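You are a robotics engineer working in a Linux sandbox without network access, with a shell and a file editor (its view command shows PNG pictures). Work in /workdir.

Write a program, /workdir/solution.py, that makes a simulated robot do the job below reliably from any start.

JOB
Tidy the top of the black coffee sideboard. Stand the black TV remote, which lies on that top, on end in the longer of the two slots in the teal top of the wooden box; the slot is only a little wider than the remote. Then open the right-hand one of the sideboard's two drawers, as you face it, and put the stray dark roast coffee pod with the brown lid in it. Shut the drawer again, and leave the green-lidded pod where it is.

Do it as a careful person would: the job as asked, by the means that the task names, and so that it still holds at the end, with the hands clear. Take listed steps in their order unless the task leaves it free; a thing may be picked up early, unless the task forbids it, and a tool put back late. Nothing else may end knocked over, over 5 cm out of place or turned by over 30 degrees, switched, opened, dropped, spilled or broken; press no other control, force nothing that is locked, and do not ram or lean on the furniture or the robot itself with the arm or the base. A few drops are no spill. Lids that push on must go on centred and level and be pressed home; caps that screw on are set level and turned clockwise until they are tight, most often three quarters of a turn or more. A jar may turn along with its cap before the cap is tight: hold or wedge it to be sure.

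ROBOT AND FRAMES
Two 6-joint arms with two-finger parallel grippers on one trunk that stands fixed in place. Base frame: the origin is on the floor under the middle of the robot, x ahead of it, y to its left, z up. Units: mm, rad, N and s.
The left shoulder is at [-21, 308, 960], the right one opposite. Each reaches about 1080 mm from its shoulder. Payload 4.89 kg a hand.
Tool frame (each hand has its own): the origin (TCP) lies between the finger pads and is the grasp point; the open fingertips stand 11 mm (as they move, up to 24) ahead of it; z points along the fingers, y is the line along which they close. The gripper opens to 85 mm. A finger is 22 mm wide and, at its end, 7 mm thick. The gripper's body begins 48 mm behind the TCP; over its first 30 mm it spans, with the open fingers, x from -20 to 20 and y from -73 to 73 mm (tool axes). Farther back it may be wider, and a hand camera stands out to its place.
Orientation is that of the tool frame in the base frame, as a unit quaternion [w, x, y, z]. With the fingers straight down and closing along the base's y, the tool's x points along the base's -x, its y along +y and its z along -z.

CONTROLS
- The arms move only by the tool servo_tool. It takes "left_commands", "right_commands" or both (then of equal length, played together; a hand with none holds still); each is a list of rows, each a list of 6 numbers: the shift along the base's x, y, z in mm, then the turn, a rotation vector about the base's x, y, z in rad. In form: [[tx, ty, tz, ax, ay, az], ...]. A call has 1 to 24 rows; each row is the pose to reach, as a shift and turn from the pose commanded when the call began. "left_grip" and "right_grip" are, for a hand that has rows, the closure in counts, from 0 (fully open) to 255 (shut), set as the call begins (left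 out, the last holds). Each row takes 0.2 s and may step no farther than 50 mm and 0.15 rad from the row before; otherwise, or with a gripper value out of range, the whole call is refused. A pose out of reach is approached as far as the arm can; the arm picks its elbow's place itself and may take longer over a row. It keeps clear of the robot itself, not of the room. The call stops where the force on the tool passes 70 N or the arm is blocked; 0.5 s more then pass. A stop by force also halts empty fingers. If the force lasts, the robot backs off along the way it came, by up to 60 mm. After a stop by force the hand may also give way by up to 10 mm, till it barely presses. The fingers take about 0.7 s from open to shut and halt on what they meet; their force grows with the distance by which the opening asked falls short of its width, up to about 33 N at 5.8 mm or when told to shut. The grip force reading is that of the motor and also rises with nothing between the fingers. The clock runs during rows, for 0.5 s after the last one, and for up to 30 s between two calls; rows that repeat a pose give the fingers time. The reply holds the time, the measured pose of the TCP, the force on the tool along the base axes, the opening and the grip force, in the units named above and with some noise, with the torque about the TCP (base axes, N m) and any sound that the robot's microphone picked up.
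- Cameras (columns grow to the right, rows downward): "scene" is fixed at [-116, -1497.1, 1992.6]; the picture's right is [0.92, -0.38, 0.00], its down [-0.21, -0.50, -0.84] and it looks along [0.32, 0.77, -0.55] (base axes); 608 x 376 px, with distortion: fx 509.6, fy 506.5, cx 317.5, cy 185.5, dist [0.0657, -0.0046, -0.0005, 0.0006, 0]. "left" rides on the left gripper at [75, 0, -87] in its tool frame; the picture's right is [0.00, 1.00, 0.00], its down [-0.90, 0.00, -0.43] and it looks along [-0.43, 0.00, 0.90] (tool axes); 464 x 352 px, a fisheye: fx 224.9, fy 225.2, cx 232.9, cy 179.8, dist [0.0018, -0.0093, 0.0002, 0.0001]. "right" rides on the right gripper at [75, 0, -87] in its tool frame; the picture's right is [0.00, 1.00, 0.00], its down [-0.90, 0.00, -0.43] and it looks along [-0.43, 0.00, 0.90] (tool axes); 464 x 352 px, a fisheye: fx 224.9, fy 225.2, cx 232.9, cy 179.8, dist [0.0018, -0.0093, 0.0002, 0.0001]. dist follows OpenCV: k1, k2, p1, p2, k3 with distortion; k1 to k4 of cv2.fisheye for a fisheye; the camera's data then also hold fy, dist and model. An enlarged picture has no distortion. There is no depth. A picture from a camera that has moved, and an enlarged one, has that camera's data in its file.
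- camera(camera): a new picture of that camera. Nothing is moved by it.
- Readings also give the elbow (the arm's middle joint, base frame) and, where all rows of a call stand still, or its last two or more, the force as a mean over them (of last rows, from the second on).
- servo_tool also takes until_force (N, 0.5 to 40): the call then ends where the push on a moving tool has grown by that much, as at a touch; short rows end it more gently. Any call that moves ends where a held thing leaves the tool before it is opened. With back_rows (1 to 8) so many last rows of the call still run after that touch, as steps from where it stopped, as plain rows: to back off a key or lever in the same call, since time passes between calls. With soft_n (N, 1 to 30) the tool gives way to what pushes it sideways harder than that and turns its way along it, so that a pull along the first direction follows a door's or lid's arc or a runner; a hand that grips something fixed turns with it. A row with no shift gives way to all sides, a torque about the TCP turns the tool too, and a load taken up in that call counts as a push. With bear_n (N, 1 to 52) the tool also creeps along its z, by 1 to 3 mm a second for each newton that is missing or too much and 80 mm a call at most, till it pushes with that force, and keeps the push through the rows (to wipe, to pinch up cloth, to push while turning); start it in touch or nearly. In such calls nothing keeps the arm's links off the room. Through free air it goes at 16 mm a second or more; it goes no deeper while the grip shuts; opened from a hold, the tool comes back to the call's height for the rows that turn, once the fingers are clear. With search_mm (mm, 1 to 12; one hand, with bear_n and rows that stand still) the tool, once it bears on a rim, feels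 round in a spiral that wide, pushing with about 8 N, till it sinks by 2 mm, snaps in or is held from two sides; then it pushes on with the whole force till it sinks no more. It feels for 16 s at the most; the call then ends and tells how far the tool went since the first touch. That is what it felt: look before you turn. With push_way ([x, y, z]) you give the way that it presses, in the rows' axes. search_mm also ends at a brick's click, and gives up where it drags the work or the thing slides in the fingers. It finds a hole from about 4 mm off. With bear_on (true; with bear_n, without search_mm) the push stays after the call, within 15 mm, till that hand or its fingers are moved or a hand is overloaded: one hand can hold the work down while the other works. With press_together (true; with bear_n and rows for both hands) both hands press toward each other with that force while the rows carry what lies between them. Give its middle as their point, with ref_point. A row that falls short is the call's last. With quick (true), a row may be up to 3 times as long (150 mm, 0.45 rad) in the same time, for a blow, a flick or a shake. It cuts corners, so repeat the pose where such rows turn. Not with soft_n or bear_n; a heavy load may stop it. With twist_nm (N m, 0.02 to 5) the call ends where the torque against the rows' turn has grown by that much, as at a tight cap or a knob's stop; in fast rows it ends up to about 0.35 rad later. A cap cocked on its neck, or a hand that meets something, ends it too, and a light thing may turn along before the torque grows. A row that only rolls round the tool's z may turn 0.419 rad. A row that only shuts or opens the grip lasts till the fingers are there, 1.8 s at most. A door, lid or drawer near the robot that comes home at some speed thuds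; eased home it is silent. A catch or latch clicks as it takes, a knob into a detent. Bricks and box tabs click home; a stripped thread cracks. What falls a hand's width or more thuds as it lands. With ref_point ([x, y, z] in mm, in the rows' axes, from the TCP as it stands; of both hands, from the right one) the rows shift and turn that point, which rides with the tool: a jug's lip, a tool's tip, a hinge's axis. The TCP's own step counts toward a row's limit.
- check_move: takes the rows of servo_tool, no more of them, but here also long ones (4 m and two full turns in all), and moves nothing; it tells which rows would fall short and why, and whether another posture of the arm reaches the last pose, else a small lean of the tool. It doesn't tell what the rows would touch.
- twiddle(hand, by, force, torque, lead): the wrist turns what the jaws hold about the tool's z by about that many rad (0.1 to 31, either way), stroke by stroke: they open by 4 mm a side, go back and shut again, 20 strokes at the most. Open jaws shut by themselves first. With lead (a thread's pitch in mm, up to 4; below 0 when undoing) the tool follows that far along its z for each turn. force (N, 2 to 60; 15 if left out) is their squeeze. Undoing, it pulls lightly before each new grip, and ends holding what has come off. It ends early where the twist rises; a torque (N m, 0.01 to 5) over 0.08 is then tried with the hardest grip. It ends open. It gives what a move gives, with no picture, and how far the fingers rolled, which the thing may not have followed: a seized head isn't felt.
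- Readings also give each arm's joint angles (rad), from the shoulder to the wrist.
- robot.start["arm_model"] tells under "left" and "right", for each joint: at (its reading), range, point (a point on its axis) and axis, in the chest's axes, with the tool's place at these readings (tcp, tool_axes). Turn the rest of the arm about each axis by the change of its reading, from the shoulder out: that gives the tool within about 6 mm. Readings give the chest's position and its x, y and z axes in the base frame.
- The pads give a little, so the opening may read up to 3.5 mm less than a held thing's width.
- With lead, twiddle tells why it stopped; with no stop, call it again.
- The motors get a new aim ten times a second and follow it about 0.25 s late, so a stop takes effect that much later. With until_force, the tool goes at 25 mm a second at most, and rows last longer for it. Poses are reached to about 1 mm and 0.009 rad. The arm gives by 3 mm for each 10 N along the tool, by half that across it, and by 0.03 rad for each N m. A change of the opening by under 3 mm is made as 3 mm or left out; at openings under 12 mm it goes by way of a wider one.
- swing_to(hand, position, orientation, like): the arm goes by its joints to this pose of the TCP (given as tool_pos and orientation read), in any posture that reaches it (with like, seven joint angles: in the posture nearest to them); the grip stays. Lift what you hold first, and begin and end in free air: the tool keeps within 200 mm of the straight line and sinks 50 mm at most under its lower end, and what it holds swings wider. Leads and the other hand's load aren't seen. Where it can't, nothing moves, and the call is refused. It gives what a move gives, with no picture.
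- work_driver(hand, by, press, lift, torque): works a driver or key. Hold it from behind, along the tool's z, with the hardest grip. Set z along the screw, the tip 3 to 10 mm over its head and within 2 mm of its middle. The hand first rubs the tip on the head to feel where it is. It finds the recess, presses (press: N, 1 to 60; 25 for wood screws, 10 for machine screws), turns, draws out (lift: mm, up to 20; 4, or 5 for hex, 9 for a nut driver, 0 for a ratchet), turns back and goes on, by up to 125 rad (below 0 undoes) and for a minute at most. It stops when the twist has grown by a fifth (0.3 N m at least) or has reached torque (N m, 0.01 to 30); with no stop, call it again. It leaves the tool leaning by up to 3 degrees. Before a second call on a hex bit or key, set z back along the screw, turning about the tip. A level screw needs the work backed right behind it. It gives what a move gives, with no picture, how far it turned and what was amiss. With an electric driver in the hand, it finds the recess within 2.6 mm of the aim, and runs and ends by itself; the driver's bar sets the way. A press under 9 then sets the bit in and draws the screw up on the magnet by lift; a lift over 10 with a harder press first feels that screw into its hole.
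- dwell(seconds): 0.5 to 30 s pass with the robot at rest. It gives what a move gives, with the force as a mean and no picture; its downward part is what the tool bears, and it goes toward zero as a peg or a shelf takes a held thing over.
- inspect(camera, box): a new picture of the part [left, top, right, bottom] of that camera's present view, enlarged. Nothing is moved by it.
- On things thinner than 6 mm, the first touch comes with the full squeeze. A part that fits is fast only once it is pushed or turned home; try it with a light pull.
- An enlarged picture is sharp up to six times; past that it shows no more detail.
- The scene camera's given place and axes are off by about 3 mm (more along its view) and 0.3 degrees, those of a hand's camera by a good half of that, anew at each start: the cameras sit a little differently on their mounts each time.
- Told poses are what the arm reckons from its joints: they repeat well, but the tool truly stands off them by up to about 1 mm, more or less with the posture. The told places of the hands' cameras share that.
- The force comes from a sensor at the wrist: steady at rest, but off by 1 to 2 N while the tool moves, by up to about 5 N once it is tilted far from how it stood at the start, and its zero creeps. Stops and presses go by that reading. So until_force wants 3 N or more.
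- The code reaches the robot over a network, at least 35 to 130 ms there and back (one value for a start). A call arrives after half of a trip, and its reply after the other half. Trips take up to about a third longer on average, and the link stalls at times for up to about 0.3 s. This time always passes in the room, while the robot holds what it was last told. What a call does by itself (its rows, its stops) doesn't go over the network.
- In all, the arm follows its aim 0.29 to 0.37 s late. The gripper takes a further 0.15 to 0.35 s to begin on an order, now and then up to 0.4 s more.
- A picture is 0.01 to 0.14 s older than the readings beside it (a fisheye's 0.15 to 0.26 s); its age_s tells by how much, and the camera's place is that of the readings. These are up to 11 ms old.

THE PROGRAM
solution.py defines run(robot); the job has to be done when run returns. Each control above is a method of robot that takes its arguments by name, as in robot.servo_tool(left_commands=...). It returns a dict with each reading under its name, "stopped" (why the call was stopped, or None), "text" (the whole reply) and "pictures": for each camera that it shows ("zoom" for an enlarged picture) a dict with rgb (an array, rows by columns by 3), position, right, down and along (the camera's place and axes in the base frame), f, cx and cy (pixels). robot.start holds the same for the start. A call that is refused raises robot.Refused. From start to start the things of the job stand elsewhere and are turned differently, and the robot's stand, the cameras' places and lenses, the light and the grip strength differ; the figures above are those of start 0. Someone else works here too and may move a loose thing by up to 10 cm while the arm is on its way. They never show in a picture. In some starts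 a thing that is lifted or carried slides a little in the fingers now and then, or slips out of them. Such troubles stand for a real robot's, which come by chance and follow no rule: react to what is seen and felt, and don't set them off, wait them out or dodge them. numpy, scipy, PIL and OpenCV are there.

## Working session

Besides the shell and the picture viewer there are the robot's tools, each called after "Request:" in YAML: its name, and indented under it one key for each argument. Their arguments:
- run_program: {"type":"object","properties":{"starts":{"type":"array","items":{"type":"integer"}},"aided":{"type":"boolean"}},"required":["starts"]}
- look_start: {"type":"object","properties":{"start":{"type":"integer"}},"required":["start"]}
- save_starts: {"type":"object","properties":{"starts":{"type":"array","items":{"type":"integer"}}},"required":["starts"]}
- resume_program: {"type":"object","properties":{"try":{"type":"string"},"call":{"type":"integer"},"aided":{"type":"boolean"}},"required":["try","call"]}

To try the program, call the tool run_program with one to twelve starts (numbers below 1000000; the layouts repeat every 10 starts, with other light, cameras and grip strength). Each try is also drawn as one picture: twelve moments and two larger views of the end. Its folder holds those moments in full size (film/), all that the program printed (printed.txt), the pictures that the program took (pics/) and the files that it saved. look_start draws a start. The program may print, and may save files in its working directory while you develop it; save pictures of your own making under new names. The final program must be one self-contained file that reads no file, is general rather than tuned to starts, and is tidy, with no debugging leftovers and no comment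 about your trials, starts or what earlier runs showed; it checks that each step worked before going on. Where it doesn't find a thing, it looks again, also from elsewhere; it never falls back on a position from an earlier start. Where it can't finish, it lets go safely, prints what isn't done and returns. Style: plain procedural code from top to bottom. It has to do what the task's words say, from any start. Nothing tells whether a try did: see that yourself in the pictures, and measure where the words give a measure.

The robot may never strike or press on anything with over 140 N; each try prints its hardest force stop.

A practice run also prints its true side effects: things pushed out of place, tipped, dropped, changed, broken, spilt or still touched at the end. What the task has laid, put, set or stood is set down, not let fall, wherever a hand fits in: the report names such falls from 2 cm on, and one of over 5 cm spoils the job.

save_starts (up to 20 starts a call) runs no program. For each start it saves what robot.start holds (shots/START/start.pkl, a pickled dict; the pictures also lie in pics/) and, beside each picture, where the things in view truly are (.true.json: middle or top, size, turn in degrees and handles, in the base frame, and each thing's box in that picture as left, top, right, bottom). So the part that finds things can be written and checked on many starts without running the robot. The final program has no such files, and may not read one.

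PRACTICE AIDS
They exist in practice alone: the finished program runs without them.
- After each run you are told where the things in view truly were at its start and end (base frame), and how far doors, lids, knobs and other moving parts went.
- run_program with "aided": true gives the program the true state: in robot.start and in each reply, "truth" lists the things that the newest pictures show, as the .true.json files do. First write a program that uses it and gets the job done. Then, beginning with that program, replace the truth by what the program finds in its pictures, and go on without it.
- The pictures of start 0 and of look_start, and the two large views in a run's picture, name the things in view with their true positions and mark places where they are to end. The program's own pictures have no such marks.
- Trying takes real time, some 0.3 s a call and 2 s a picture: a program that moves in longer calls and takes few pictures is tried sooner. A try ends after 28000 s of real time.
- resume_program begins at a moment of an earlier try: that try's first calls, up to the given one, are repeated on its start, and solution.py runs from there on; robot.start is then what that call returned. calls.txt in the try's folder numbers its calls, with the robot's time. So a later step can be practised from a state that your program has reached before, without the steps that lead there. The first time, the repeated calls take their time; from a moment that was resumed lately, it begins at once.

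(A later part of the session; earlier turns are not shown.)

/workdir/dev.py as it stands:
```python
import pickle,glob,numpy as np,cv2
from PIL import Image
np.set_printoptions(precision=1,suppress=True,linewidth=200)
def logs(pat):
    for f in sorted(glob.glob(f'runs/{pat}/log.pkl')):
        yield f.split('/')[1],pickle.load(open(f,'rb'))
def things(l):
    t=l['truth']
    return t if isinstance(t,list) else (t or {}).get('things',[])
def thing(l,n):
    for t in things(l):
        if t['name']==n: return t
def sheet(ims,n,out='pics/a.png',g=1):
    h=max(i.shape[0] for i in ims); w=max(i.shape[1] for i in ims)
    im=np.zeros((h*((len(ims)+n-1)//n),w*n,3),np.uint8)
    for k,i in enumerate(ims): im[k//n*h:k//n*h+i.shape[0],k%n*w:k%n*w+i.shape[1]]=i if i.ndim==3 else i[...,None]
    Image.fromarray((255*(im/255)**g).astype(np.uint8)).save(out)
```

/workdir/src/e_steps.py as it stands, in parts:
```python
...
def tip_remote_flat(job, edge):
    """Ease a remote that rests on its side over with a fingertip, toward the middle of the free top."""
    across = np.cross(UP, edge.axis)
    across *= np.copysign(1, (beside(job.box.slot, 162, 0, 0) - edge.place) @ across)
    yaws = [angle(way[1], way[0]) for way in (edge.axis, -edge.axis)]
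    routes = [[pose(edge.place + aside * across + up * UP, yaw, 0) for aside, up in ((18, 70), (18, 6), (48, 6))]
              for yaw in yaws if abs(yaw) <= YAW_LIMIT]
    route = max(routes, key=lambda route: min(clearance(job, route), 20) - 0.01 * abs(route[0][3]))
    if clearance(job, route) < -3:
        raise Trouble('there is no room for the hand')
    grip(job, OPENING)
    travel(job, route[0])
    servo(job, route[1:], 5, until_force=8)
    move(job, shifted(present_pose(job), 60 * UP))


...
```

```bash
cd /workdir && cat src/a_head.py src/b_math.py src/d_motion.py src/z_dev.py; cat build.sh
```

```text
"""Tidy the coffee sideboard: remote into the long slot, stray pod into the right-hand drawer.

The right arm does the work and finds everything with its hand camera. Lengths are in mm and
angles in degrees. A hand pose is [x, y, z, yaw, tilt, bank]: at tilt 0 the fingers point down, at
tilt 90 along the yaw with the camera below; the bank is the slope of the line along which they close.
"""
from contextlib import suppress
from functools import partial
from itertools import chain, permutations, product
from types import SimpleNamespace

import cv2
import numpy as np
from numpy.linalg import norm
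from scipy.optimize import minimize
from scipy.spatial.transform import Rotation

UP = np.array([0.0, 0.0, 1.0])

# Sizes of the things.
REMOTE_LENGTH, REMOTE_WIDTH, REMOTE_THICKNESS = 170.0, 46.0, 17.0
POWER_ALONG, PLUS_ALONG, MINUS_ALONG = 55.0, 15.6, -11.6  # the keys' marks, from the remote's middle
MARK_ABOVE, MARK_SIZE, POWER_KEY_SIZE = 11.0, 10.5, 18.3
BOX_LENGTH, BOX_WIDTH, BOX_HEIGHT, SLOT_DEPTH = 200.0, 110.0, 77.0, 71.0
UPRIGHT, WEDGED_BACK, WEDGED_SIDEWAYS = 7.0, 37.0, 42.0  # the remote's lean in the slot: allowed and utmost
POD_SIZE, POD_HEIGHT = 49.0, 42.0
KNOB_SIZE, KNOB_SPACING, KNOB_BELOW_TOP = 30.0, 420.0, 105.0

COLOUR_BLEED = 1.2  # how far a colour spreads past an edge in a close picture
TEAL_TINT = np.array([0.48, 1.0, 0.915])  # red, green and blue of the box's top; pictures are balanced to it

# Blocks to keep clear of, by two corners (inward, left, up) from the right-hand drawer's knob.
SIDEBOARD = [((22, -260, -815), (444, 680, 105))]
FIXTURES = [((457, -1000, -815), (600, 1000, 1000)),  # wall
            ((217, 15, 105), (364, 295, 365)),        # brewer
            ((72, 15, 250), (317, 165, 403)),         # its head
            ((89, 15, 105), (217, 165, 132)),         # its drip tray
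            ((422, -28, 105), (457, 12, 270))]        # its plug
DRAWER = [((24, -205, -80), (42, 205, 66)),           # front
          ((42, -180, -60), (52, 180, 46)),           # front wall
          ((42, -195, -60), (300, -167, 46)),         # right side
          ((42, 167, -60), (300, 195, 46)),           # left side
          ((122, -180, -44), (300, 180, -2))]         # rows of pods
DRAWER_FLOOR = ((52, -167, -44), (240, 167, -44))     # as far as it shows when open
DRAWER_PULL, DRAWER_SHUT = 205.0, 4.0                 # how far it is pulled out, and may stay out

# The hands.
LEFT_REST = np.array([410.0, 190.0, 1200.0, 0.0, 0.0, 0.0])
RIGHT_REST = np.array([430.0, -280.0, 1180.0, 0.0, 0.0, 0.0])
YAW_LIMIT = 166.0
OPENING = 70.0
FINGER_REACH = 21.2  # of the fingertips beyond the TCP, when closed on the remote or the pod
HAND_BALLS = np.array(  # x, y, z and radius, in the tool frame, of balls that cover the open hand
    [(x, side * y, z, radius) for x in (-7, 7) for side in (-1, 1) for y, z, radius in
     ((39, 11, 5), (39, 1, 5), (39, -9, 5), (42, -19, 8), (54, -32, 13), (56, -56, 13), (56, -88, 14), (20, -68, 20))]
    + [(81, 0, -98, 26), (55, 0, -120, 18), (-36, 0, -96, 27), (-36, 0, -112, 27)]
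    + [(0, 0, z, 40) for z in range(-115, -180, -20)] + [(0, 0, z, 46) for z in range(-190, -275, -20)])


class Trouble(Exception):
    """A step did not work out."""


# ---------------------------------------------------------------- geometry

def unit(vector):
    return vector / norm(vector)


def turn(yaw):
    return Rotation.from_euler('z', yaw, degrees=True).as_matrix()


def attitude(yaw, tilt, bank=0):
    """The tool's axes as columns."""
    return Rotation.from_euler('ZXY', np.transpose([yaw, bank, 180 - tilt]), degrees=True).as_matrix()


def angle(rise, run):
    return np.degrees(np.arctan2(rise, run))


def pose(place, yaw, tilt, bank=0):
    return np.r_[place, yaw, tilt, bank]


def pose_with_axes(place, axes):
    yaw, bank = angle(-axes[0, 1], axes[1, 1]), angle(axes[2, 1], norm(axes[:2, 1]))
    back, _, down = axes[:, 2] @ attitude(yaw, 0, bank)
    return pose(place, yaw, angle(-back, down), bank)


def shifted(hand, shift):
    return hand + np.r_[shift, 0, 0, 0]


def beside(thing, inward, left, up):
    """A point given in the level axes of a thing that has a place and a yaw."""
    return thing.place + turn(thing.yaw) @ [inward, left, up]


def seen_from(thing, points):
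    """The reverse of beside: how far inward, left and up of the thing the points lie."""
    return (points - thing.place) @ turn(thing.yaw)


def block(thing, low, high):
    """A block, or a level area, between two corners given beside a thing."""
    low, high = np.array(low), np.array(high)
    return SimpleNamespace(place=beside(thing, *(low + high) / 2), yaw=thing.yaw, half=(high - low) / 2)


def distance_to(solid, points):
    """How far the points lie outside a block; below zero inside it."""
    over = np.abs(seen_from(solid, points)) - solid.half
    return norm(np.maximum(over, 0), axis=-1) + np.minimum(over.max(axis=-1), 0)


def path(poses, step):
    """Poses along the straight legs between the given ones, at most step mm and 7 degrees apart."""
    between = []
    for begin, end in zip(poses, poses[1:]):
        count = max(norm((end - begin)[:3]) / step, norm((end - begin)[3:]) / 7, 1)
        between.extend(np.linspace(begin, end, int(np.ceil(count)) + 1)[1:])
    return between


# ---------------------------------------------------------------- moving the hand

def tool_axes(job, side='right'):
    w, x, y, z = job.reading[side + '_orientation']
    return Rotation.from_quat([x, y, z, w]).as_matrix()


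def present_pose(job, side='right'):
    return pose_with_axes(job.reading[side + '_tool_pos'], tool_axes(job, side))


def servo(job, goals, step, side='right', **options):
    """Pass through the poses in straight lines; tells why the hand stopped on the way, if it did."""
    poses = path([present_pose(job, side), *goals], step)
    for first in range(0, len(poses), 24):
        place, axes = present_pose(job, side)[:3], tool_axes(job, side)
        rows = [np.r_[hand[:3] - place, Rotation.from_matrix(attitude(*hand[3:]) @ axes.T).as_rotvec()].tolist()
                for hand in poses[first:first + 24]]
        job.reading = job.robot.servo_tool(**{side + '_commands': rows}, **options)
        if job.reading['stopped']:
            return job.reading['stopped']
    return None


def move(job, *goals, step=30, side='right'):
    """A move through free air."""
    stopped = servo(job, goals, step, side)
    if stopped or norm(present_pose(job, side) - goals[-1]) > 15:
        raise Trouble(stopped or 'the hand fell short of its goal')


def clearance(job, poses, ignoring=()):
    """The least gap between the hand, at any of the poses, and the things in the room."""
    poses = np.array(poses)
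    centres = poses[:, None, :3] + HAND_BALLS[:, :3] @ attitude(*poses[:, 3:].T).transpose(0, 2, 1)
    return min(((distance_to(solid, centres) - HAND_BALLS[:, 3]).min()
                for name, solids in job.room.items() if name not in ignoring for solid in solids), default=np.inf)


def travel(job, goal):
    """Take the empty hand to a pose by the simplest route that keeps clear of the room."""
    begin = present_pose(job)
    raised = [shifted(hand, max(RIGHT_REST[2] - hand[2], 0) * UP) for hand in (begin, goal)]
    resting = [pose(RIGHT_REST[:3], *hand[3:]) for hand in (begin, goal)]
    routes = [[goal], [*raised, goal], [*resting, goal], [raised[0], *resting, raised[1], goal]]
    move(job, *max(routes, key=lambda route: min(clearance(job, path([begin, *route], 15)), 15)), step=40)


def look(job):
    """A picture from the hand at rest, with the colour cast taken out."""
    job.reading = job.robot.dwell(seconds=0.5)
    picture = job.robot.camera(camera='right')['pictures']['right']
    return {**picture, 'rgb': np.clip(picture['rgb'] * job.gains, 0, 255).astype(np.float32)}


def search(job, vantages, see):
    """Look from one vantage after the other till see finds something in the picture."""
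    for vantage in vantages:
        travel(job, vantage)
        found = see(look(job))
        if found is not None:
            return found
    return None


def vantages_beside(thing, *views):
    """Hand poses for views given as (inward, left, up, yaw, tilt) beside a thing."""
    return [pose(beside(thing, *view[:3]), thing.yaw + view[3], view[4]) for view in views]


# ---------------------------------------------------------------- gripping

def grip(job, opening):
    job.asked = opening
    job.reading = job.robot.servo_tool(right_commands=[[0.0] * 6], right_grip=round(255 * (1 - opening / 85)))


def holding(job):
    return job.asked < OPENING and job.reading['right_opening'] > job.asked + 2


def check_grip(job):
    if not holding(job):
        raise Trouble('the thing slipped out of the fingers')


def close_on(job, grasp, width, opening):
    """Feel down to a grasp and ask for the opening; the fingers have to halt at about the width."""
    servo(job, [grasp], 6, until_force=8)
    if norm(present_pose(job) - grasp) > 8:
        raise Trouble('the fingers met something on their way')
    grip(job, opening)
    if not holding(job) or abs(job.reading['right_opening'] - width) > 8:
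        raise Trouble('the fingers did not close on the thing')


def hover_over(job, thing, see, grasps, rate):
    """Come down over a loose thing in two stages, looking at each, and follow it if it has moved.

    Returns the thing as last seen and the best of its grasps.
    """
    grip(job, OPENING)
    height = None
    for _ in range(7):
        if height is None:
            height, aim = 90, max(grasps(thing), key=partial(rate, thing))
        if clearance(job, [aim], ignoring=('sideboard', 'pod')) < -3:
            raise Trouble('there is no room for the hand')
        travel(job, shifted(aim, height * UP))
        thing = see(look(job))
        if thing is None:
            break
        former, aim = aim, min(grasps(thing), key=lambda grasp: norm(grasp - aim))
        if norm(aim - former) > 10:
            height = None
        elif height > 30:
            height = 30
        else:
            return thing, aim
    raise Trouble('the thing is no longer where it was seen')


def set_down(job, goal):
    """Lower what is held till a touch is felt twice at one height; tells how far above the goal that is."""
    servo(job, [shifted(goal, 14 * UP)], 6, until_force=6)
    before = np.inf
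    check_grip(job)
    while servo(job, [shifted(goal, -15 * UP)], 1, until_force=4):
        check_grip(job)
        above = present_pose(job)[2] - goal[2]
        if before - above < 1.5:
            return above
        before = above
    return np.inf


def release(job):
    """Open the fingers and draw them back."""
    grip(job, OPENING)
    move(job, shifted(present_pose(job), 40 * UP - 50 * tool_axes(job)[:, 2]), step=15)


def let_go_safely(job):
    """Put down anything loose that is still held, and leave whatever the fingers are near."""
    job.reading = job.robot.dwell(seconds=1)
    if holding(job) and job.reading['right_opening'] > KNOB_SIZE + 4:
        servo(job, [shifted(present_pose(job), -220 * UP)], 4, until_force=5)
    if present_pose(job)[2] < RIGHT_REST[2] - 50 or job.asked < OPENING:
        release(job)




# ================= development logging
import pickle, sys, traceback, time
_OUT = open('out.txt', 'w')
_LOG = []
_TRUTH = {}
def _say(*a): print(*a, file=_OUT, flush=True)
def _r(v): return np.round(np.array(v, float), 1).tolist()
def look(job):
    job.reading = job.robot.dwell(seconds=0.5)
    r = job.robot.camera(camera='right')
    f = sys._getframe(1); names = []
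    while f and len(names) < 3: names.append(f.f_code.co_name); f = f.f_back
    t = r.get('truth'); t = t if isinstance(t, list) else (t or {}).get('things', [])
    _LOG.append(dict(tag='<'.join(names), pic=r['pictures']['right'], truth=t, reading={k: v for k, v in job.reading.items() if k not in ('pictures', 'truth')}))
    keep = {'tv remote': 'R', 'dark roast coffee pod': 'P'}
    _say(f"{job.reading['clock']:.0f} look{len(_LOG)-1}", '<'.join(names), np.round(present_pose(job)).astype(int).tolist(),
         *[f"{keep[x['name']]}{[int(c) for c in x['centre']]}/{x['yaw']:.0f}/{x['tilt']}" for x in t if x['name'] in keep],
         *[f"D{x['now']:.0f}" for x in t if x['name'] == 'coffee pod drawer'])
    picture = r['pictures']['right']
    return {**picture, 'rgb': np.clip(picture['rgb'] * job.gains, 0, 255).astype(np.float32)}
_servo = servo
def servo(job, goals, step, side='right', **options):
    s = _servo(job, goals, step, side, **options)
    heard = [l for l in job.reading['text'].split('\n') if 'heard' in l]
    if s or heard or options:
        _say(f"{job.reading['clock']:.0f}   servo", sys._getframe(1).f_code.co_name, options, 'off', _r(present_pose(job, side) - goals[-1]), 'F', job.reading['right_force'], 'w', job.reading['right_opening'], (s or '')[:40], heard)
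    return s
def _wrap(name, show):
    f = globals()[name]
    def g(*a, **k):
        v = f(*a, **k); _say('     ', name, show(v, *a)); return v
    globals()[name] = g
_wrap('measure_box', lambda v, job, b: (_r(job.box.slot.place), _r(job.box.yaw)))
_wrap('place_sideboard', lambda v, job, fr: (_r(fr.place), _r(fr.yaw)))
_wrap('find_knob', lambda v, job: (_r(v), _r(job.out)))
_wrap('find_pod', lambda v, job: v and (_r(v.place), v.upright))
_wrap('hover_over', lambda v, job, *a: (_r(v[0].place), _r(v[1]), 'clear', _r(clearance(job, [v[1]], ('sideboard', 'pod')))))
_wrap('measure_hold', lambda v, job, h: (_r(v.foot), _r(v.tilt), 'SAME' if v is h else ''))
_wrap('grip', lambda v, job, o: (o, job.reading['right_opening'], job.reading['right_finger_force']))
_wrap('set_down', lambda v, *a: _r(v))
_wrap('find_remote_in_slot', lambda v, *a: v and (_r(v.place), _r(100 * v.axis), _r(v.lean)))
_wrap('find_remote_edge', lambda v, *a: v and (_r(v.place), _r(100 * v.axis)))
_wrap('pod_in_drawer', lambda v, *a: v)
_attempt = attempt
def attempt(job, step, tries):
    task = step.__name__
    def logged(job):
        _say('STEP', task)
        try: step(job)
        except Exception as e:
            _say('TROUBLE', repr(e)[:150]); print(f"{job.reading['clock']:.0f}", task[:9], str(e)[:45] if 'left the' not in repr(e) else 'slip'); raise
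    return _attempt(job, logged, tries)
_run = run
def run(robot):
    try: _run(robot)
    except Exception: _say(traceback.format_exc()); raise
    finally: pickle.dump(_LOG, open('log.pkl', 'wb'))
#!/bin/bash
# build.sh [extra parts]
cd /workdir
cat src/a_head.py src/b_math.py src/c_vision.py src/d_motion.py src/e_steps.py > final.py
cp final.py vis.py
cat final.py "$@" > solution.py
python3 -m py_compile solution.py && wc -l final.py
```

```bash
cd /workdir && cat src/c_vision.py
```

```text
# ---------------------------------------------------------------- pictures

def camera_axes(picture):
    return np.array([picture['right'], picture['down'], picture['along']])


def fisheye_stretch(picture, off_axis):
    return 1 + sum(k * off_axis ** (2 * n + 2) for n, k in enumerate(picture['dist']))


def rays(picture, pixels):
    """Unit directions in the base frame through pixels of a hand camera's picture."""
    flat = (np.reshape(pixels, (-1, 2)) - [picture['cx'], picture['cy']]) / [picture['f'], picture['fy']]
    radius = np.maximum(norm(flat, axis=1), 1e-9)
    off_axis = radius
    for _ in range(5):
        off_axis = radius / fisheye_stretch(picture, off_axis)
    return np.c_[flat * (np.sin(off_axis) / radius)[:, None], np.cos(off_axis)] @ camera_axes(picture)


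def project(picture, points):
    """Pixels at which points of the base frame show."""
    local = (points - picture['position']) @ camera_axes(picture).T
    radius = np.maximum(norm(local[..., :2], axis=-1), 1e-9)
    off_axis = np.arctan2(radius, local[..., 2])
    flat = local[..., :2] * (off_axis * fisheye_stretch(picture, off_axis) / radius)[..., None]
    return flat * [picture['f'], picture['fy']] + [picture['cx'], picture['cy']]


def on_level(picture, pixels, height):
    """Points where the pixels' rays meet a level plane."""
    ways = rays(picture, pixels)
    return picture['position'] + ways * (height - picture['position'][2]) / np.minimum(ways[:, 2:], -0.02)


def level_view(picture, area, above=0):
    """The plane at some height over a level area, at 1 mm a pixel: its colours and its points."""
    inward, left = np.mgrid[-area.half[0]:area.half[0], -area.half[1]:area.half[1]]
    points = area.place + np.dstack([inward, left, 0 * left + above]) @ turn(area.yaw).T
    where = project(picture, points).astype(np.float32)
    return cv2.remap(picture['rgb'], where, None, cv2.INTER_LINEAR), points


def channels(rgb):
    return cv2.split(cv2.GaussianBlur(rgb.astype(np.float32), (0, 0), 0.7))


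def disc(size):
    size = int(size) // 2 * 2 + 1
    return cv2.getStructuringElement(cv2.MORPH_ELLIPSE, (size, size))


def morph(image, operation, size):
    return cv2.morphologyEx(image.astype(np.float32), operation, disc(size))


def mean_under(image, stencil):
    """For each pixel, the image's mean under the stencil that is centred there."""
    return cv2.filter2D(image.astype(np.float32), -1, stencil / stencil.sum(), borderType=cv2.BORDER_CONSTANT)


def outlines(mask, least_area):
    """Outer outlines of a mask's patches, largest first."""
    found = cv2.findContours(mask.astype(np.uint8), cv2.RETR_EXTERNAL, cv2.CHAIN_APPROX_NONE)[0]
    return sorted((c for c in found if cv2.contourArea(c) >= least_area), key=cv2.contourArea, reverse=True)


def filled(outline, shape):
    return cv2.drawContours(np.zeros(shape[:2], np.uint8), [outline], -1, 1, -1) > 0


def diameter(outline):
    return 2 * cv2.minEnclosingCircle(outline)[1] + 1


def roundness(outline):
    return cv2.contourArea(outline) / (np.pi / 4 * (diameter(outline) - 1) ** 2)


def centre_of(weights):
    sums = cv2.moments(weights.astype(np.float32))
    return np.array([sums['m10'], sums['m01']]) / max(sums['m00'], 1e-9)


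def rectangle(points):
    """Middle, length, width and yaw of the smallest level rectangle round the points."""
    (x, y), (first, second), yaw = cv2.minAreaRect(points[:, :2].astype(np.float32))
    if first < second:
        first, second, yaw = second, first, yaw + 90
    return np.array([x, y, points[0, 2]]), first, second, yaw


# ---------------------------------------------------------------- finding things in a picture

def teal(rgb):
    red, green, blue = channels(rgb)
    return (green - red > 0.25 * green) & (blue > 0.7 * green) & (blue < 1.2 * green) & (green > 60)


def see_box(picture):
    """The box's top, with the yaw across it: its longer slot, its colour and where on it the teal shows."""
    mask = teal(picture['rgb'])
    eye = picture['position']
    for outline in outlines(mask, 600):
        length = rectangle(on_level(picture, outline, eye[2] - 100))[1]
        height = eye[2] - 100 * (BOX_LENGTH + 2 * COLOUR_BLEED) / length
        middle, _, width, yaw = rectangle(on_level(picture, outline, height))
        slots = [rectangle(on_level(picture, hole, height))
                 for hole in outlines(filled(outline, mask.shape) & ~mask, 40)[:2]]
        if abs(width - BOX_WIDTH) < 12 and len(slots) == 2:
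            box = SimpleNamespace(place=middle, yaw=yaw % 180 - 90, half=np.array([BOX_WIDTH, BOX_LENGTH, 8]) / 2 - 4)
            place, length, width, _ = max(slots, key=lambda slot: slot[1])
            box.slot = SimpleNamespace(place=place, yaw=box.yaw, half=np.array([width, length, 0]) / 2 + COLOUR_BLEED)
            box.colour = np.median(picture['rgb'][filled(outline, mask.shape) & mask], axis=0)
            box.bare = morph(teal(level_view(picture, box)[0]), cv2.MORPH_ERODE, 7) > 0
            return box
    return None


def see_box_again(picture, box):
    """A known box where it stands now, by the outline of its top alone, which may be partly hidden."""
    for outline in outlines(teal(picture['rgb']), 600):
        middle, length, width, yaw = rectangle(on_level(picture, outline, box.place[2]))
        if abs(length - BOX_LENGTH) < 10 and abs(width - BOX_WIDTH) < 10:
            now = SimpleNamespace(place=middle, yaw=yaw % 180 - 90, half=box.half, bare=box.bare)
            now.slot = SimpleNamespace(place=beside(now, *seen_from(box, box.slot.place)), yaw=now.yaw,
                                       half=box.slot.half)
            return now
    return None


def white_marks(whiteness, key_size):
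    """Centre and size of each bright mark on a dark ground that is no larger than a key."""
    bright = morph(whiteness, cv2.MORPH_TOPHAT, 1.3 * key_size)
    peak = morph(bright, cv2.MORPH_DILATE, key_size)
    marks = []
    for outline in outlines((bright > 0.5 * peak) & (peak > 60), 0.03 * key_size ** 2):
        near = morph(filled(outline, bright.shape), cv2.MORPH_DILATE, 3)
        marks.append((centre_of(near * np.maximum(bright - 0.25 * peak, 0)), diameter(outline)))
    return marks


def see_remote(picture, facing=UP):
    """The remote's middle and its axis toward the red power key, from the marks on its three keys."""
    red, green, blue = channels(picture['rgb'])
    whiteness = np.minimum(green, blue)
    reddish = (red - green > np.maximum(25, 0.3 * red)) & (abs(green - blue) < 0.3 * (red - green))
    span = POWER_ALONG - MINUS_ALONG
    shares = np.array([PLUS_ALONG - MINUS_ALONG, POWER_ALONG - PLUS_ALONG]) / span
    best, least_misfit = None, 1.0
    for outline in outlines(morph(reddish, cv2.MORPH_CLOSE, 5), 20)[:8]:
        hull = cv2.convexHull(outline)
        size = diameter(hull)
        if size > 70 or roundness(hull) < 0.35:
            continue
        key = morph(filled(hull, red.shape), cv2.MORPH_ERODE, 0.15 * size) > 0
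        ground, lettering = np.percentile(whiteness[key], [20, 98])
        power = centre_of(key * np.maximum(whiteness - (0.7 * ground + 0.3 * lettering), 0))
        marks = [mark for mark in white_marks(whiteness, size) if size < norm(mark[0] - power) < 7 * size]
        for (plus, plus_size), (minus, minus_size) in permutations(marks, 2):
            # Three points on a line at known spacings fix that line in space.
            ways = rays(picture, [power, plus, minus])
            mix = np.linalg.lstsq(ways[::2].T, ways[1], rcond=None)[0]
            if mix.min() <= 0:
                continue
            ends = ways[::2] * (mix / shares)[:, None]
            points = np.array([ends[0], ways[1], ends[1]]) * span / norm(ends[0] - ends[1])
            bend = norm(shares @ points[::2] - points[1])
            sizes = norm(points, axis=1) * [size, plus_size, minus_size] / picture['f']
            misfit = norm([bend / 2, *np.log(sizes / [POWER_KEY_SIZE, MARK_SIZE, MARK_SIZE]) / [0.25, 0.4, 0.4]])
            axis = unit(points[0] - points[2])
            if misfit < least_misfit and abs(axis @ facing) < 0.9:
                face = unit(facing - (facing @ axis) * axis)
                middle = picture['position'] + points[1] - PLUS_ALONG * axis - MARK_ABOVE * face
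                best, least_misfit = SimpleNamespace(place=middle, axis=axis), misfit
    return best


def see_dark_bar(picture, area, above, width):
    """The middle and axis of a plain, dark bar of the remote's length, at some height over a level area."""
    rgb, points = level_view(picture, area, above)
    red, green, blue = channels(rgb)
    down, across = np.gradient(cv2.GaussianBlur(np.log(green + blue + 20), (0, 0), 1.2))
    edges = (down + 1j * across) ** 2  # squared, so that it doesn't matter which side is the brighter
    edges /= np.abs(edges) + 0.025 ** 2
    unlike = np.maximum(np.abs(edges), (green > 110) | (red + green + blue == 0))
    grid = np.dstack(np.mgrid[-95:96, -95:96])
    best, best_score = None, 0.25
    for yaw in range(0, 180, 3):
        along, aside = np.moveaxis(grid @ turn(yaw)[:2, :2], -1, 0)
        crosswise = (edges * np.exp(-2j * np.radians(yaw))).real
        sides = [mean_under(-crosswise, (abs(aside - side * width / 2) < 2) & (abs(along) < 80)) for side in (-1, 1)]
        ends = mean_under(crosswise, (abs(abs(along) - REMOTE_LENGTH / 2) < 2) & (abs(aside) < width / 2 - 3))
        inside = mean_under(unlike, (abs(along) < 78) & (abs(aside) < max(width / 2 - 8, 1)))
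        score = 0.6 * np.minimum(*sides) + 0.4 * ends - inside
        if score.max() > best_score:
            best_score = score.max()
            best = SimpleNamespace(place=points[score == best_score][0], axis=turn(area.yaw + yaw)[:, 0])
    return best


def see_remote_back(picture, area):
    """The remote when it lies on its keys in a level area."""
    bar = see_dark_bar(picture, area, REMOTE_THICKNESS + 2, REMOTE_WIDTH)
    return bar and SimpleNamespace(place=bar.place - REMOTE_THICKNESS / 2 * UP, axis=bar.axis)


def remote_in_slot(slot, back, sideways, inward, left):
    """The remote on the box's floor at two leans, and off the slot's middle by two shares of its play there.

    Its corners are those of the part that sticks out, drawn in a little for the rounded edges.
    """
    axes = turn(slot.yaw) @ Rotation.from_euler('YX', [back, sideways], degrees=True).as_matrix()
    axis = axes[:, 2]
    square = np.array(list(product((-0.5, 0.5), repeat=2)))
    sections = np.array([square * [REMOTE_THICKNESS - less, REMOTE_WIDTH - less] @ axes[:, :2].T for less in (0, 5.5)])
    crossings = sections - sections[..., 2:] * axis / axis[2]
    play = np.maximum(slot.half + 1 - (crossings[0] @ turn(slot.yaw)).max(axis=0), 2)
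    passage = beside(slot, inward * play[0], left * play[1], 0)
    sunk = (SLOT_DEPTH + sections[0, :, 2].min()) / axis[2]
    corners = passage + np.vstack([crossings[1], sections[1] + (REMOTE_LENGTH - 2 - sunk) * axis])
    return SimpleNamespace(place=passage + (REMOTE_LENGTH / 2 - sunk) * axis, axis=axis, axes=axes,
                           sunk=sunk, lean=angle(norm(axis[:2]), axis[2]), corners=corners)


def hidden_by(remote, box, eye):
    """The teal, as in a level view of the box's top, that a remote in the slot hides from the eye."""
    ways = remote.corners - eye
    points = eye + ways * (box.place[2] - eye[2]) / ways[:, 2:]
    outline = cv2.convexHull(np.rint(16 * (seen_from(box, points) + box.half)[:, 1::-1]).astype(np.int32))
    return cv2.fillConvexPoly(np.zeros(box.bare.shape, np.uint8), outline, 1, shift=4) & box.bare


def see_remote_in_slot(pictures, boxes):
    """The remote when it sticks out of the slot, fitted to the teal that it hides in several pictures of the box."""
    hidden = [box.bare & ~teal(level_view(picture, box)[0]) for picture, box in zip(pictures, boxes)]
    utmost = np.array([WEDGED_BACK, WEDGED_SIDEWAYS, 1, -1])

    def misfit(shares):
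        return sum(np.sum(hidden_by(remote_in_slot(box.slot, *shares * utmost), box, picture['position']) != seen)
                   for picture, box, seen in zip(pictures, boxes, hidden))

    shares = min((np.r_[leans, np.sign(leans)] for leans in product(np.arange(-7, 8) / 7, repeat=2)), key=misfit)
    for spread in (1, 0.4):
        simplex = shares - spread * np.eye(5, 4) * np.copysign([0.14, 0.14, 1, 1], shares)
        shares = minimize(misfit, shares, method='Nelder-Mead', bounds=[(-1, 1)] * 4,
                          options={'initial_simplex': simplex, 'xatol': 0.01}).x
    return remote_in_slot(boxes[-1].slot, *shares * utmost) if misfit(shares) < 0.5 * np.sum(hidden) - 50 else None


def ruddiness(red, green, blue):
    """About 0.35 for wood and brass, 0.5 for brown and orange, whatever the brightness."""
    return (red - green) / np.maximum(red - blue, 1)


def see_knobs(picture, height):
    """The places of round brass things of a knob's size on a dark ground, at the knobs' height."""
    red, green, blue = channels(picture['rgb'])
    brass = (red > 45) & (green > 0.5 * red) & (green < 1.02 * red) & (blue < 0.65 * red)
    knobs = []
    for outline in outlines(morph(brass, cv2.MORPH_OPEN, 3), 30):
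        hull = cv2.convexHull(outline)
        inside = filled(hull, red.shape)
        place = on_level(picture, centre_of(inside), height)[0]
        size = diameter(hull) * norm(place - picture['position']) / picture['f']
        if 0.7 < size / KNOB_SIZE < 1.7 and roundness(hull) > 0.4:
            around = (morph(inside, cv2.MORPH_DILATE, 0.7 * diameter(hull)) > 0) & ~inside
            if (np.median(red[around]) < 0.5 * np.median(red[inside])
                    and np.median(ruddiness(red, green, blue)[inside]) < 0.47):
                knobs.append(place)
    return knobs


def see_drawers(picture, height):
    """The right-hand one of the pair of knobs, and the yaw into the sideboard."""
    for right, left in permutations(see_knobs(picture, height), 2):
        yaw = angle(right[0] - left[0], left[1] - right[1])
        if abs(norm(left - right) - KNOB_SPACING) < 25 and abs(yaw) < 30:
            return SimpleNamespace(place=right, yaw=yaw)
    return None


def see_knob(picture, front, out):
    """The knob on the right-hand drawer's line of travel that is nearest to where it is expected."""
    knobs = [knob for knob in see_knobs(picture, front.place[2]) if abs(seen_from(front, knob)[1]) < 25]
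    return min(knobs, key=lambda knob: abs(seen_from(front, knob)[0] + out), default=None)


def see_upright_pods(picture, area):
    """The pod that stands in a level area, known by its lid: a brown disc with bright lettering."""
    rgb, points = level_view(picture, area, POD_HEIGHT)
    red, green, blue = channels(rgb)
    brown = (red > 40) & (green > 0.4 * red) & (green < 0.72 * red) & (ruddiness(red, green, blue) > 0.41)
    lid = morph(brown, cv2.MORPH_CLOSE, 27) > 0
    lettering = lid & (red > 1.15 * morph(red, cv2.MORPH_OPEN, 27)) & (morph(blue, cv2.MORPH_TOPHAT, 27) > 25)
    score = mean_under(lettering, disc(0.7 * POD_SIZE)) * (mean_under(lid, disc(0.85 * POD_SIZE)) > 0.95)
    if score.max() > 0.25:
        middle = points[score == score.max()][0]
        for _ in range(3):
            middle = points[lid & (norm(points - middle, axis=2) < 0.55 * POD_SIZE)].mean(axis=0)
        yield SimpleNamespace(place=middle - POD_HEIGHT * UP, upright=True)


def see_toppled_pods(picture, area):
    """Pods in a level area whose white cup shows although it is seen from steeply above."""
    rgb, points = level_view(picture, area, POD_SIZE / 2)
    red, green, blue = channels(rgb)
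    white = (green > 100) & (blue > 0.68 * red) & (red > 0.85 * green)
    for outline in outlines(morph(white, cv2.MORPH_OPEN, 21), 800):
        middle = points[filled(outline, red.shape)].mean(axis=0)
        if diameter(outline) < 1.5 * POD_SIZE and unit(picture['position'] - middle)[2] > 0.8:
            yield SimpleNamespace(place=middle - POD_SIZE / 2 * UP, upright=False)


def see_free_spot(picture, floor):
    """The spot on a wooden floor that leaves the most room round a pod, if that is enough."""
    rgb, points = level_view(picture, floor, POD_HEIGHT)
    red, green, blue = channels(rgb)
    wood = (red > green) & (blue < 0.7 * red) & (ruddiness(red, green, blue) < 0.46)
    free = np.pad(morph(wood, cv2.MORPH_CLOSE, 5), 1).astype(np.uint8)
    room = cv2.distanceTransform(free, cv2.DIST_L2, 5)[1:-1, 1:-1] - POD_SIZE / 2
    inward, left, _ = np.moveaxis(seen_from(floor, points), -1, 0)
    best = np.unravel_index(np.argmax(room - 0.06 * np.abs(left) - 0.1 * inward), room.shape)
    return points[best] - POD_HEIGHT * UP if room[best] > 4 else None
```

```bash
cd /workdir && ./build.sh src/z_dev.py && ls runs | tail -12 && sed -n 190,200p runs/016_start17/calls.txt | cut -c1-200; cat show.py
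```

```text
1070 final.py
014_start2
014_start3
015_start10
015_start11
015_start12
015_start13
016_start14
016_start15
016_start16
016_start17
016_start18
016_start19
190 240.9 s servo_tool
191 242.0 s dwell
192 242.1 s camera
193 244.9 s servo_tool
194 246.5 s dwell
195 248.0 s servo_tool
196 249.9 s servo_tool
197 253.2 s servo_tool
198 254.3 s dwell
199 254.4 s camera
200 255.7 s servo_tool
import sys,re
from dev import *
for name,L in logs(sys.argv[1]):
    print('==',name)
    last=None
    for line in open(f'runs/{name}/out.txt'):
        line=line.rstrip()
        m=re.match(r'(\d+) look(\d+) (\S+)',line)
        if m:
            l=L[int(m[2])]; r=thing(l,'tv remote'); b=thing(l,'shape sorter')
            s=(f"R{[int(c) for c in r['centre']]}/{r['yaw']:.0f}/{r['tilt']}" if r else '')+(f" B{[int(c) for c in b['centre'][:2]]}/{b['yaw']:.0f}" if b else '')
            if s!=last and r and b: print(m[1],'L'+m[2],m[3][:14],s); last=s
        elif re.search('STAGE|TROUBLE|in_slot|stopped|measure_hold',line) :
            print(re.sub(r"\{.*?\}|stopped in row \d+ \(right hand\)|\[\]",'',line).strip()[:125])
```

Request:
resume_program:
  try: "016_start17"
  call: 196
  aided: true

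```text
start 17: the program ran to its end; ended at 1610 s after 848 calls; force stops 0; side effects: none; picture: runs/017_start17/film.png
truly, at the start (base frame, mm): tv remote middle [808.0, -303.0, 928.0], turned 27.0 degrees; long sorter hole top [630.0, -261.0, 926.0], turned 90.0 degrees; coffee pod drawer middle [645.0, -120.0, 802.0], slid to 0.0 (shut 0.0, open 288.0); dark roast coffee pod middle [526.0, -173.0, 941.0], turned -89.0 degrees; cup size dial middle [575.0, -72.0, 1137.0], turned to 0.0 degrees (shut 0.0, open 100.0); brew button middle [588.0, 15.0, 1114.0], slid to -0.0 (shut 0.0, open 2.0); brewer lid middle [683.0, -30.0, 1200.0], turned to -0.0 degrees (shut 0.0, open 80.0); shape sorter middle [630.0, -310.0, 958.0], turned 90.0 degrees; pod coffee brewer middle [710.0, 32.0, 1050.0], turned -90.0 degrees; brewer water tank middle [765.0, 115.0, 1042.0], turned -90.0 degrees
truly, at the end (base frame, mm): tv remote middle [813.0, -258.0, 943.0], turned 100.0 degrees; long sorter hole top [630.0, -261.0, 926.0], turned 90.0 degrees; coffee pod drawer middle [645.0, -120.0, 802.0], slid to 0.0 (shut 0.0, open 288.0); dark roast coffee pod middle [526.0, -173.0, 941.0], turned -89.0 degrees; cup size dial middle [575.0, -72.0, 1137.0], turned to 0.0 degrees (shut 0.0, open 100.0); brew button middle [588.0, 15.0, 1114.0], slid to -0.0 (shut 0.0, open 2.0); shape sorter middle [630.0, -310.0, 958.0], turned 90.0 degrees; frother button middle [570.0, 310.0, 941.0], slid to -0.0 (shut 0.0, open 2.0); brewer lid middle [683.0, -30.0, 1200.0], turned to -0.0 degrees (shut 0.0, open 80.0); milk frother base middle [630.0, 310.0, 943.0], turned -90.0 degrees; brewer water tank middle [765.0, 115.0, 1042.0], turned -90.0 degrees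; decaf coffee pod middle [570.0, 470.0, 941.0], turned -90.0 degrees; pod coffee brewer middle [710.0, 32.0, 1050.0], turned -90.0 degrees
truly, parts that move: coffee pod drawer slides from 0 (shut) to 288 (open) mm: 0 at the start, 0 to 0 on the way, 0 at the end; cup size dial turns from 0 (shut) to 100 (open) degrees: 0 at the start, 0 to 0 on the way, 0 at the end; brew button slides from 0 (shut) to 2 (open) mm: -0 at the start, -0 to -0 on the way, -0 at the end; brewer lid turns from 0 (shut) to 80 (open) degrees: -0 at the start, -0 to -0 on the way, -0 at the end; frother button slides from 0 (shut) to 2 (open) mm: -0 at the start, -0 to -0 on the way, -0 at the end; remote power button slides from 0 (shut) to 2 (open) mm: -0 at the start, -0 to -0 on the way, -0 at the end; volume up button slides from 0 (shut) to 2 (open) mm: -0 at the start, -0 to -0 on the way, -0 at the end; volume down button slides from 0 (shut) to 2 (open) mm: -0 at the start, -0 to 0.2 on the way, -0 at the end
360 stand_rem the remote was not found lying where it can b
445 stand_rem the remote was not found lying where it can b
537 stand_rem the remote was not found lying where it can b
622 stand_rem the remote was not found lying where it can b
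706 stand_rem the remote was not found lying where it can b
791 stand_rem the remote was not found lying where it can b
877 stand_rem the remote was not found lying where it can b
974 stand_rem the remote was not found lying where it can b
1062 stand_rem the remote was not found lying where it can b
1150 stand_rem the remote was not found lying where it can b
1239 stand_rem the remote was not found lying where it can b
1324 stand_rem the remote was not found lying where it can b
1413 stand_rem the remote was not found lying where it can b
1509 stand_rem the remote was not found lying where it can b
1603 stand_rem the remote was not found lying where it can b
Stopped: the remote was not found lying where it can be taken. Not done: stand the remote in the slot; open the right-hand drawer; put the pod in the drawer
```

```bash
cd /workdir && head -70 runs/017_start17/out.txt | cut -c1-170; grep -c . runs/017_start17/out.txt; grep -E "find_remote_edge|tip_remote" runs/017_start17/out.txt | grep -v look | cut -c1-170
```

```text
STEP survey
255 look0 search<find_box<survey [431, -280, 1179, 0, 0, 0] R[807, -223, 943]/99/90 P[526, -173, 941]/-89/0 D0
259 look1 search<measure_box<g [700, -310, 1137, 0, 0, 0] R[807, -223, 943]/99/90 P[526, -173, 941]/-89/0 D0
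      measure_box ([632.1, -262.0, 995.7], 0.3)
266 look2 search<survey<logged [380, -72, 1016, 15, 25, 0] R[807, -223, 943]/99/90 P[526, -173, 941]/-89/0 D0
      place_sideboard ([486.8, -120.3, 813.7], 0.2)
268 look3 search<find_knob<g [457, -120, 911, 0, 35, 0] R[807, -223, 943]/99/90 P[526, -173, 941]/-89/0 D0
      find_knob ([488.2, -121.0, 813.7], -1.4)
      place_sideboard ([488.2, -121.0, 813.7], 0.2)
271 look4 search<find_pod<g [518, -191, 1124, 0, 0, 0] R[807, -223, 943]/99/90 P[526, -173, 941]/-89/0 D0
      find_pod ([525.0, -172.7, 918.7], True)
STEP stand_remote
275 look5 search<measure_box<g [703, -311, 1135, 0, 0, 0] R[807, -223, 943]/99/90 P[526, -173, 941]/-89/0 D0
      measure_box ([632.2, -262.0, 995.7], 0.2)
277 look6 search<approach_remote<pick_remote [782, -261, 1131, 0, 0, 0] R[807, -223, 943]/99/90 P[526, -173, 941]/-89/0 D0
282 look7 search<approach_remote<pick_remote [782, -261, 1166, -90, 0, 0] R[807, -223, 943]/99/90 P[526, -173, 941]/-89/0 D0
289 look8 search<approach_remote<pick_remote [783, -281, 1165, 90, 0, 0] R[807, -223, 943]/99/90 P[526, -173, 941]/-89/0 D0
294 look9 search<approach_remote<pick_remote [712, -212, 1196, 0, 0, 0] R[807, -223, 943]/99/90 P[526, -173, 941]/-89/0 D0
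296 look10 search<approach_remote<pick_remote [672, -291, 1196, 0, 0, 0] R[807, -223, 943]/99/90 P[526, -173, 941]/-89/0 D0
299 look11 search<approach_remote<pick_remote [513, -262, 1196, 0, 0, 0] R[807, -223, 943]/99/90 P[526, -173, 941]/-89/0 D0
303 look12 search<approach_remote<pick_remote [782, -262, 1131, 0, 0, 0] R[807, -223, 943]/99/90 P[526, -173, 941]/-89/0 D0
308 look13 search<approach_remote<pick_remote [782, -261, 1166, -90, 0, 0] R[807, -223, 943]/99/90 P[526, -173, 941]/-89/0 D0
317 look14 search<approach_remote<pick_remote [782, -281, 1166, 90, 0, 0] R[807, -223, 943]/99/90 P[526, -173, 941]/-89/0 D0
323 look15 search<approach_remote<pick_remote [712, -212, 1196, 0, 0, 0] R[807, -223, 943]/99/90 P[526, -173, 941]/-89/0 D0
326 look16 search<approach_remote<pick_remote [672, -292, 1196, 0, 0, 0] R[807, -223, 943]/99/90 P[526, -173, 941]/-89/0 D0
330 look17 search<approach_remote<pick_remote [512, -263, 1195, 1, 0, 0] R[807, -223, 943]/99/90 P[526, -173, 941]/-89/0 D0
335 look18 find_remote_edge<g<approach_remote [782, -261, 1131, 0, 0, 0] R[807, -223, 943]/99/90 P[526, -173, 941]/-89/0 D0
340 look19 find_remote_edge<g<approach_remote [782, -262, 1167, -90, 0, 0] R[807, -223, 943]/99/90 P[526, -173, 941]/-89/0 D0
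349 look20 find_remote_edge<g<approach_remote [782, -282, 1165, 90, 0, 0] R[807, -223, 943]/99/90 P[526, -173, 941]/-89/0 D0
      find_remote_edge ([808.2, -219.7, 961.7], [98.7, 16.0, 0.0])
      grip (70.0, 70.1, 0.1)
359   servo tip_remote_flat {'until_force': 8} off [0.5, 0.3, -0.3, 0.2, 0.2, -0.1] F [-0.7, 0.2, 0.3] w 70.4  []
TROUBLE Trouble('the remote was not found lying where it can be taken')
      grip (70.0, 70.1, 0.1)
STEP stand_remote
367 look21 search<measure_box<g [702, -310, 1135, 0, 0, 0] R[810, -241, 943]/100/90 P[526, -173, 941]/-89/0 D0
      measure_box ([632.3, -261.8, 995.8], 0.2)
370 look22 search<approach_remote<pick_remote [783, -262, 1132, 0, 0, 0] R[810, -241, 943]/100/90 P[526, -173, 941]/-89/0 D0
376 look23 search<approach_remote<pick_remote [782, -260, 1165, -90, 0, 0] R[810, -241, 943]/100/90 P[526, -173, 941]/-89/0 D0
384 look24 search<approach_remote<pick_remote [783, -282, 1166, 90, 0, 0] R[810, -241, 943]/100/90 P[526, -173, 941]/-89/0 D0
388 look25 search<approach_remote<pick_remote [712, -212, 1196, 0, 0, 0] R[810, -241, 943]/100/90 P[526, -173, 941]/-89/0 D0
391 look26 search<approach_remote<pick_remote [672, -291, 1195, 0, 0, 0] R[810, -241, 943]/100/90 P[526, -173, 941]/-89/0 D0
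394 look27 search<approach_remote<pick_remote [512, -262, 1196, 0, 0, 0] R[810, -241, 943]/100/90 P[526, -173, 941]/-89/0 D0
397 look28 search<approach_remote<pick_remote [782, -262, 1131, 0, 0, 0] R[810, -241, 943]/100/90 P[526, -173, 941]/-89/0 D0
402 look29 search<approach_remote<pick_remote [783, -261, 1166, -90, 0, 0] R[810, -241, 943]/100/90 P[526, -173, 941]/-89/0 D0
411 look30 search<approach_remote<pick_remote [783, -281, 1165, 90, 0, 0] R[810, -241, 943]/100/90 P[526, -173, 941]/-89/0 D0
416 look31 search<approach_remote<pick_remote [712, -212, 1196, 0, 0, 0] R[810, -241, 943]/100/90 P[526, -173, 941]/-89/0 D0
420 look32 search<approach_remote<pick_remote [672, -291, 1196, 0, 0, 0] R[810, -241, 943]/100/90 P[526, -173, 941]/-89/0 D0
424 look33 search<approach_remote<pick_remote [513, -263, 1195, 0, 0, 0] R[810, -241, 943]/100/90 P[526, -173, 941]/-89/0 D0
428 look34 find_remote_edge<g<approach_remote [782, -261, 1131, 0, 0, 0] R[810, -241, 943]/100/90 P[526, -173, 941]/-89/0 D0
433 look35 find_remote_edge<g<approach_remote [782, -261, 1166, -90, 0, 0] R[810, -241, 943]/100/90 P[526, -173, 941]/-89/0 D0
      find_remote_edge ([810.0, -243.7, 961.7], [98.7, 16.0, 0.0])
      grip (70.0, 70.1, 0.0)
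444   servo tip_remote_flat {'until_force': 8} off [0.4, -0.3, 0.1, 0.1, 0.4, 0.1] F [-1.2, 0.8, 0.1] w 70.4  []
TROUBLE Trouble('the remote was not found lying where it can be taken')
      grip (70.0, 70.1, 0.1)
STEP stand_remote
452 look36 search<measure_box<g [702, -310, 1137, 0, 0, 0] R[814, -265, 943]/100/90 P[526, -173, 941]/-89/0 D0
      measure_box ([631.8, -261.9, 995.6], 0.2)
454 look37 search<approach_remote<pick_remote [782, -262, 1130, 0, 0, 0] R[814, -265, 943]/100/90 P[526, -173, 941]/-89/0 D0
459 look38 search<approach_remote<pick_remote [782, -262, 1166, -90, 0, 0] R[814, -265, 943]/100/90 P[526, -173, 941]/-89/0 D0
467 look39 search<approach_remote<pick_remote [781, -281, 1166, 90, 0, 0] R[814, -265, 943]/100/90 P[526, -173, 941]/-89/0 D0
471 look40 search<approach_remote<pick_remote [712, -211, 1195, 0, 0, 0] R[814, -265, 943]/100/90 P[526, -173, 941]/-89/0 D0
474 look41 search<approach_remote<pick_remote [672, -292, 1196, 0, 0, 0] R[814, -265, 943]/100/90 P[526, -173, 941]/-89/0 D0
476 look42 search<approach_remote<pick_remote [512, -262, 1195, 0, 0, 0] R[814, -265, 943]/100/90 P[526, -173, 941]/-89/0 D0
480 look43 search<approach_remote<pick_remote [781, -262, 1131, 0, 0, 0] R[814, -265, 943]/100/90 P[526, -173, 941]/-89/0 D0
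485 look44 search<approach_remote<pick_remote [782, -261, 1166, -90, 0, 0] R[814, -265, 943]/100/90 P[526, -173, 941]/-89/0 D0
494 look45 search<approach_remote<pick_remote [781, -282, 1166, 90, 0, 0] R[814, -265, 943]/100/90 P[526, -173, 941]/-89/0 D0
500 look46 search<approach_remote<pick_remote [712, -212, 1195, 0, 0, 0] R[814, -265, 943]/100/90 P[526, -173, 941]/-89/0 D0
503 look47 search<approach_remote<pick_remote [672, -291, 1196, 0, 0, 0] R[814, -265, 943]/100/90 P[526, -173, 941]/-89/0 D0
347
      find_remote_edge ([808.2, -219.7, 961.7], [98.7, 16.0, 0.0])
359   servo tip_remote_flat {'until_force': 8} off [0.5, 0.3, -0.3, 0.2, 0.2, -0.1] F [-0.7, 0.2, 0.3] w 70.4  []
      find_remote_edge ([810.0, -243.7, 961.7], [98.7, 16.0, 0.0])
444   servo tip_remote_flat {'until_force': 8} off [0.4, -0.3, 0.1, 0.1, 0.4, 0.1] F [-1.2, 0.8, 0.1] w 70.4  []
      find_remote_edge ([814.9, -261.7, 961.7], [98.7, 16.0, 0.0])
536   servo tip_remote_flat {'until_force': 8} off [0.1, 0.2, 0.6, -0.1, -0.1, 0.0] F [-0.7, -0.4, -0.4] w 70.1  []
      find_remote_edge ([810.0, -243.7, 961.7], [98.7, 16.0, 0.0])
621   servo tip_remote_flat {'until_force': 8} off [-0.5, 0.7, 0.3, -0.1, -0.1, 0.1] F [-0.7, 1.2, -0.1] w 70.4  []
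      find_remote_edge ([813.4, -266.7, 961.7], [98.7, 16.0, 0.0])
705   servo tip_remote_flat {'until_force': 8} off [0.2, -0.0, 0.0, 0.2, 0.1, -0.2] F [-0.5, -0.5, -0.7] w 70.4  []
      find_remote_edge ([811.1, -248.7, 961.7], [98.7, 16.0, 0.0])
790   servo tip_remote_flat {'until_force': 8} off [0.5, 0.5, -0.6, -0.2, 0.0, 0.2] F [-1.4, 0.2, -0.2] w 70.4  []
      find_remote_edge ([814.4, -271.7, 961.7], [98.7, 16.0, 0.0])
876   servo tip_remote_flat {'until_force': 8} off [0.9, -0.2, 0.2, -0.2, -0.1, 0.2] F [-0.9, -1.1, -0.5] w 70.4  []
      find_remote_edge ([814.3, -247.7, 961.7], [98.7, 16.0, 0.0])
973   servo tip_remote_flat {'until_force': 8} off [-0.1, -0.7, -0.2, 0.3, 0.2, 0.4] F [-1.5, 0.3, -0.4] w 70.4  []
      find_remote_edge ([815.1, -271.7, 961.7], [98.7, 16.0, 0.0])
1061   servo tip_remote_flat {'until_force': 8} off [0.4, -0.1, -0.1, -0.1, 0.2, -0.0] F [-1.0, -0.6, 0.0] w 70.4  []
      find_remote_edge ([812.2, -253.7, 961.7], [98.7, 16.0, 0.0])
1149   servo tip_remote_flat {'until_force': 8} off [0.0, -0.1, 0.3, -0.2, -0.1, 0.4] F [-0.8, 0.5, -0.1] w 70.4  []
      find_remote_edge ([816.1, -277.7, 961.7], [98.7, 16.0, 0.0])
1238   servo tip_remote_flat {'until_force': 8} off [0.0, -0.3, -0.2, 0.2, 0.2, 0.1] F [-0.9, -1.1, -0.1] w 70.4  []
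      find_remote_edge ([812.2, -260.7, 961.7], [98.7, 16.0, 0.0])
1323   servo tip_remote_flat {'until_force': 8} off [-0.3, -0.4, 0.3, -0.1, 0.4, 0.1] F [-1.1, -0.7, -0.4] w 70.1  []
      find_remote_edge ([809.4, -242.7, 961.7], [98.7, 16.0, 0.0])
1412   servo tip_remote_flat {'until_force': 8} off [0.3, 0.2, -0.7, 0.1, -0.1, 0.0] F [-1.1, 0.8, -0.2] w 70.1  []
      find_remote_edge ([815.1, -260.7, 961.7], [98.7, 16.0, 0.0])
1508   servo tip_remote_flat {'until_force': 8} off [-0.5, -0.2, 0.0, 0.1, 0.5, 0.2] F [-1.2, -0.1, -0.1] w 70.1  []
      find_remote_edge ([812.0, -236.7, 961.7], [98.7, 16.0, 0.0])
1602   servo tip_remote_flat {'until_force': 8} off [0.5, 0.2, 0.0, -0.2, 0.5, 0.2] F [-1.6, 0.4, -0.4] w 70.4  []
```

```bash
cd /workdir && python3 - <<'E'
import re
p='src/e_steps.py'
s=open(p).read()
s=s.replace("for aside, up in ((18, 70), (18, 6), (48, 6))]","for aside, up in ((18, 70), (18, 2), (52, 20))]")
s=s.replace('"""Ease a remote that rests on its side over with a fingertip, toward the middle of the free top."""','"""Ease a remote that rests on its side over with a rising fingertip, toward the middle of the free top."""')
open(p,'w').write(s)
E
./build.sh src/z_dev.py
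```

```text
1070 final.py
```

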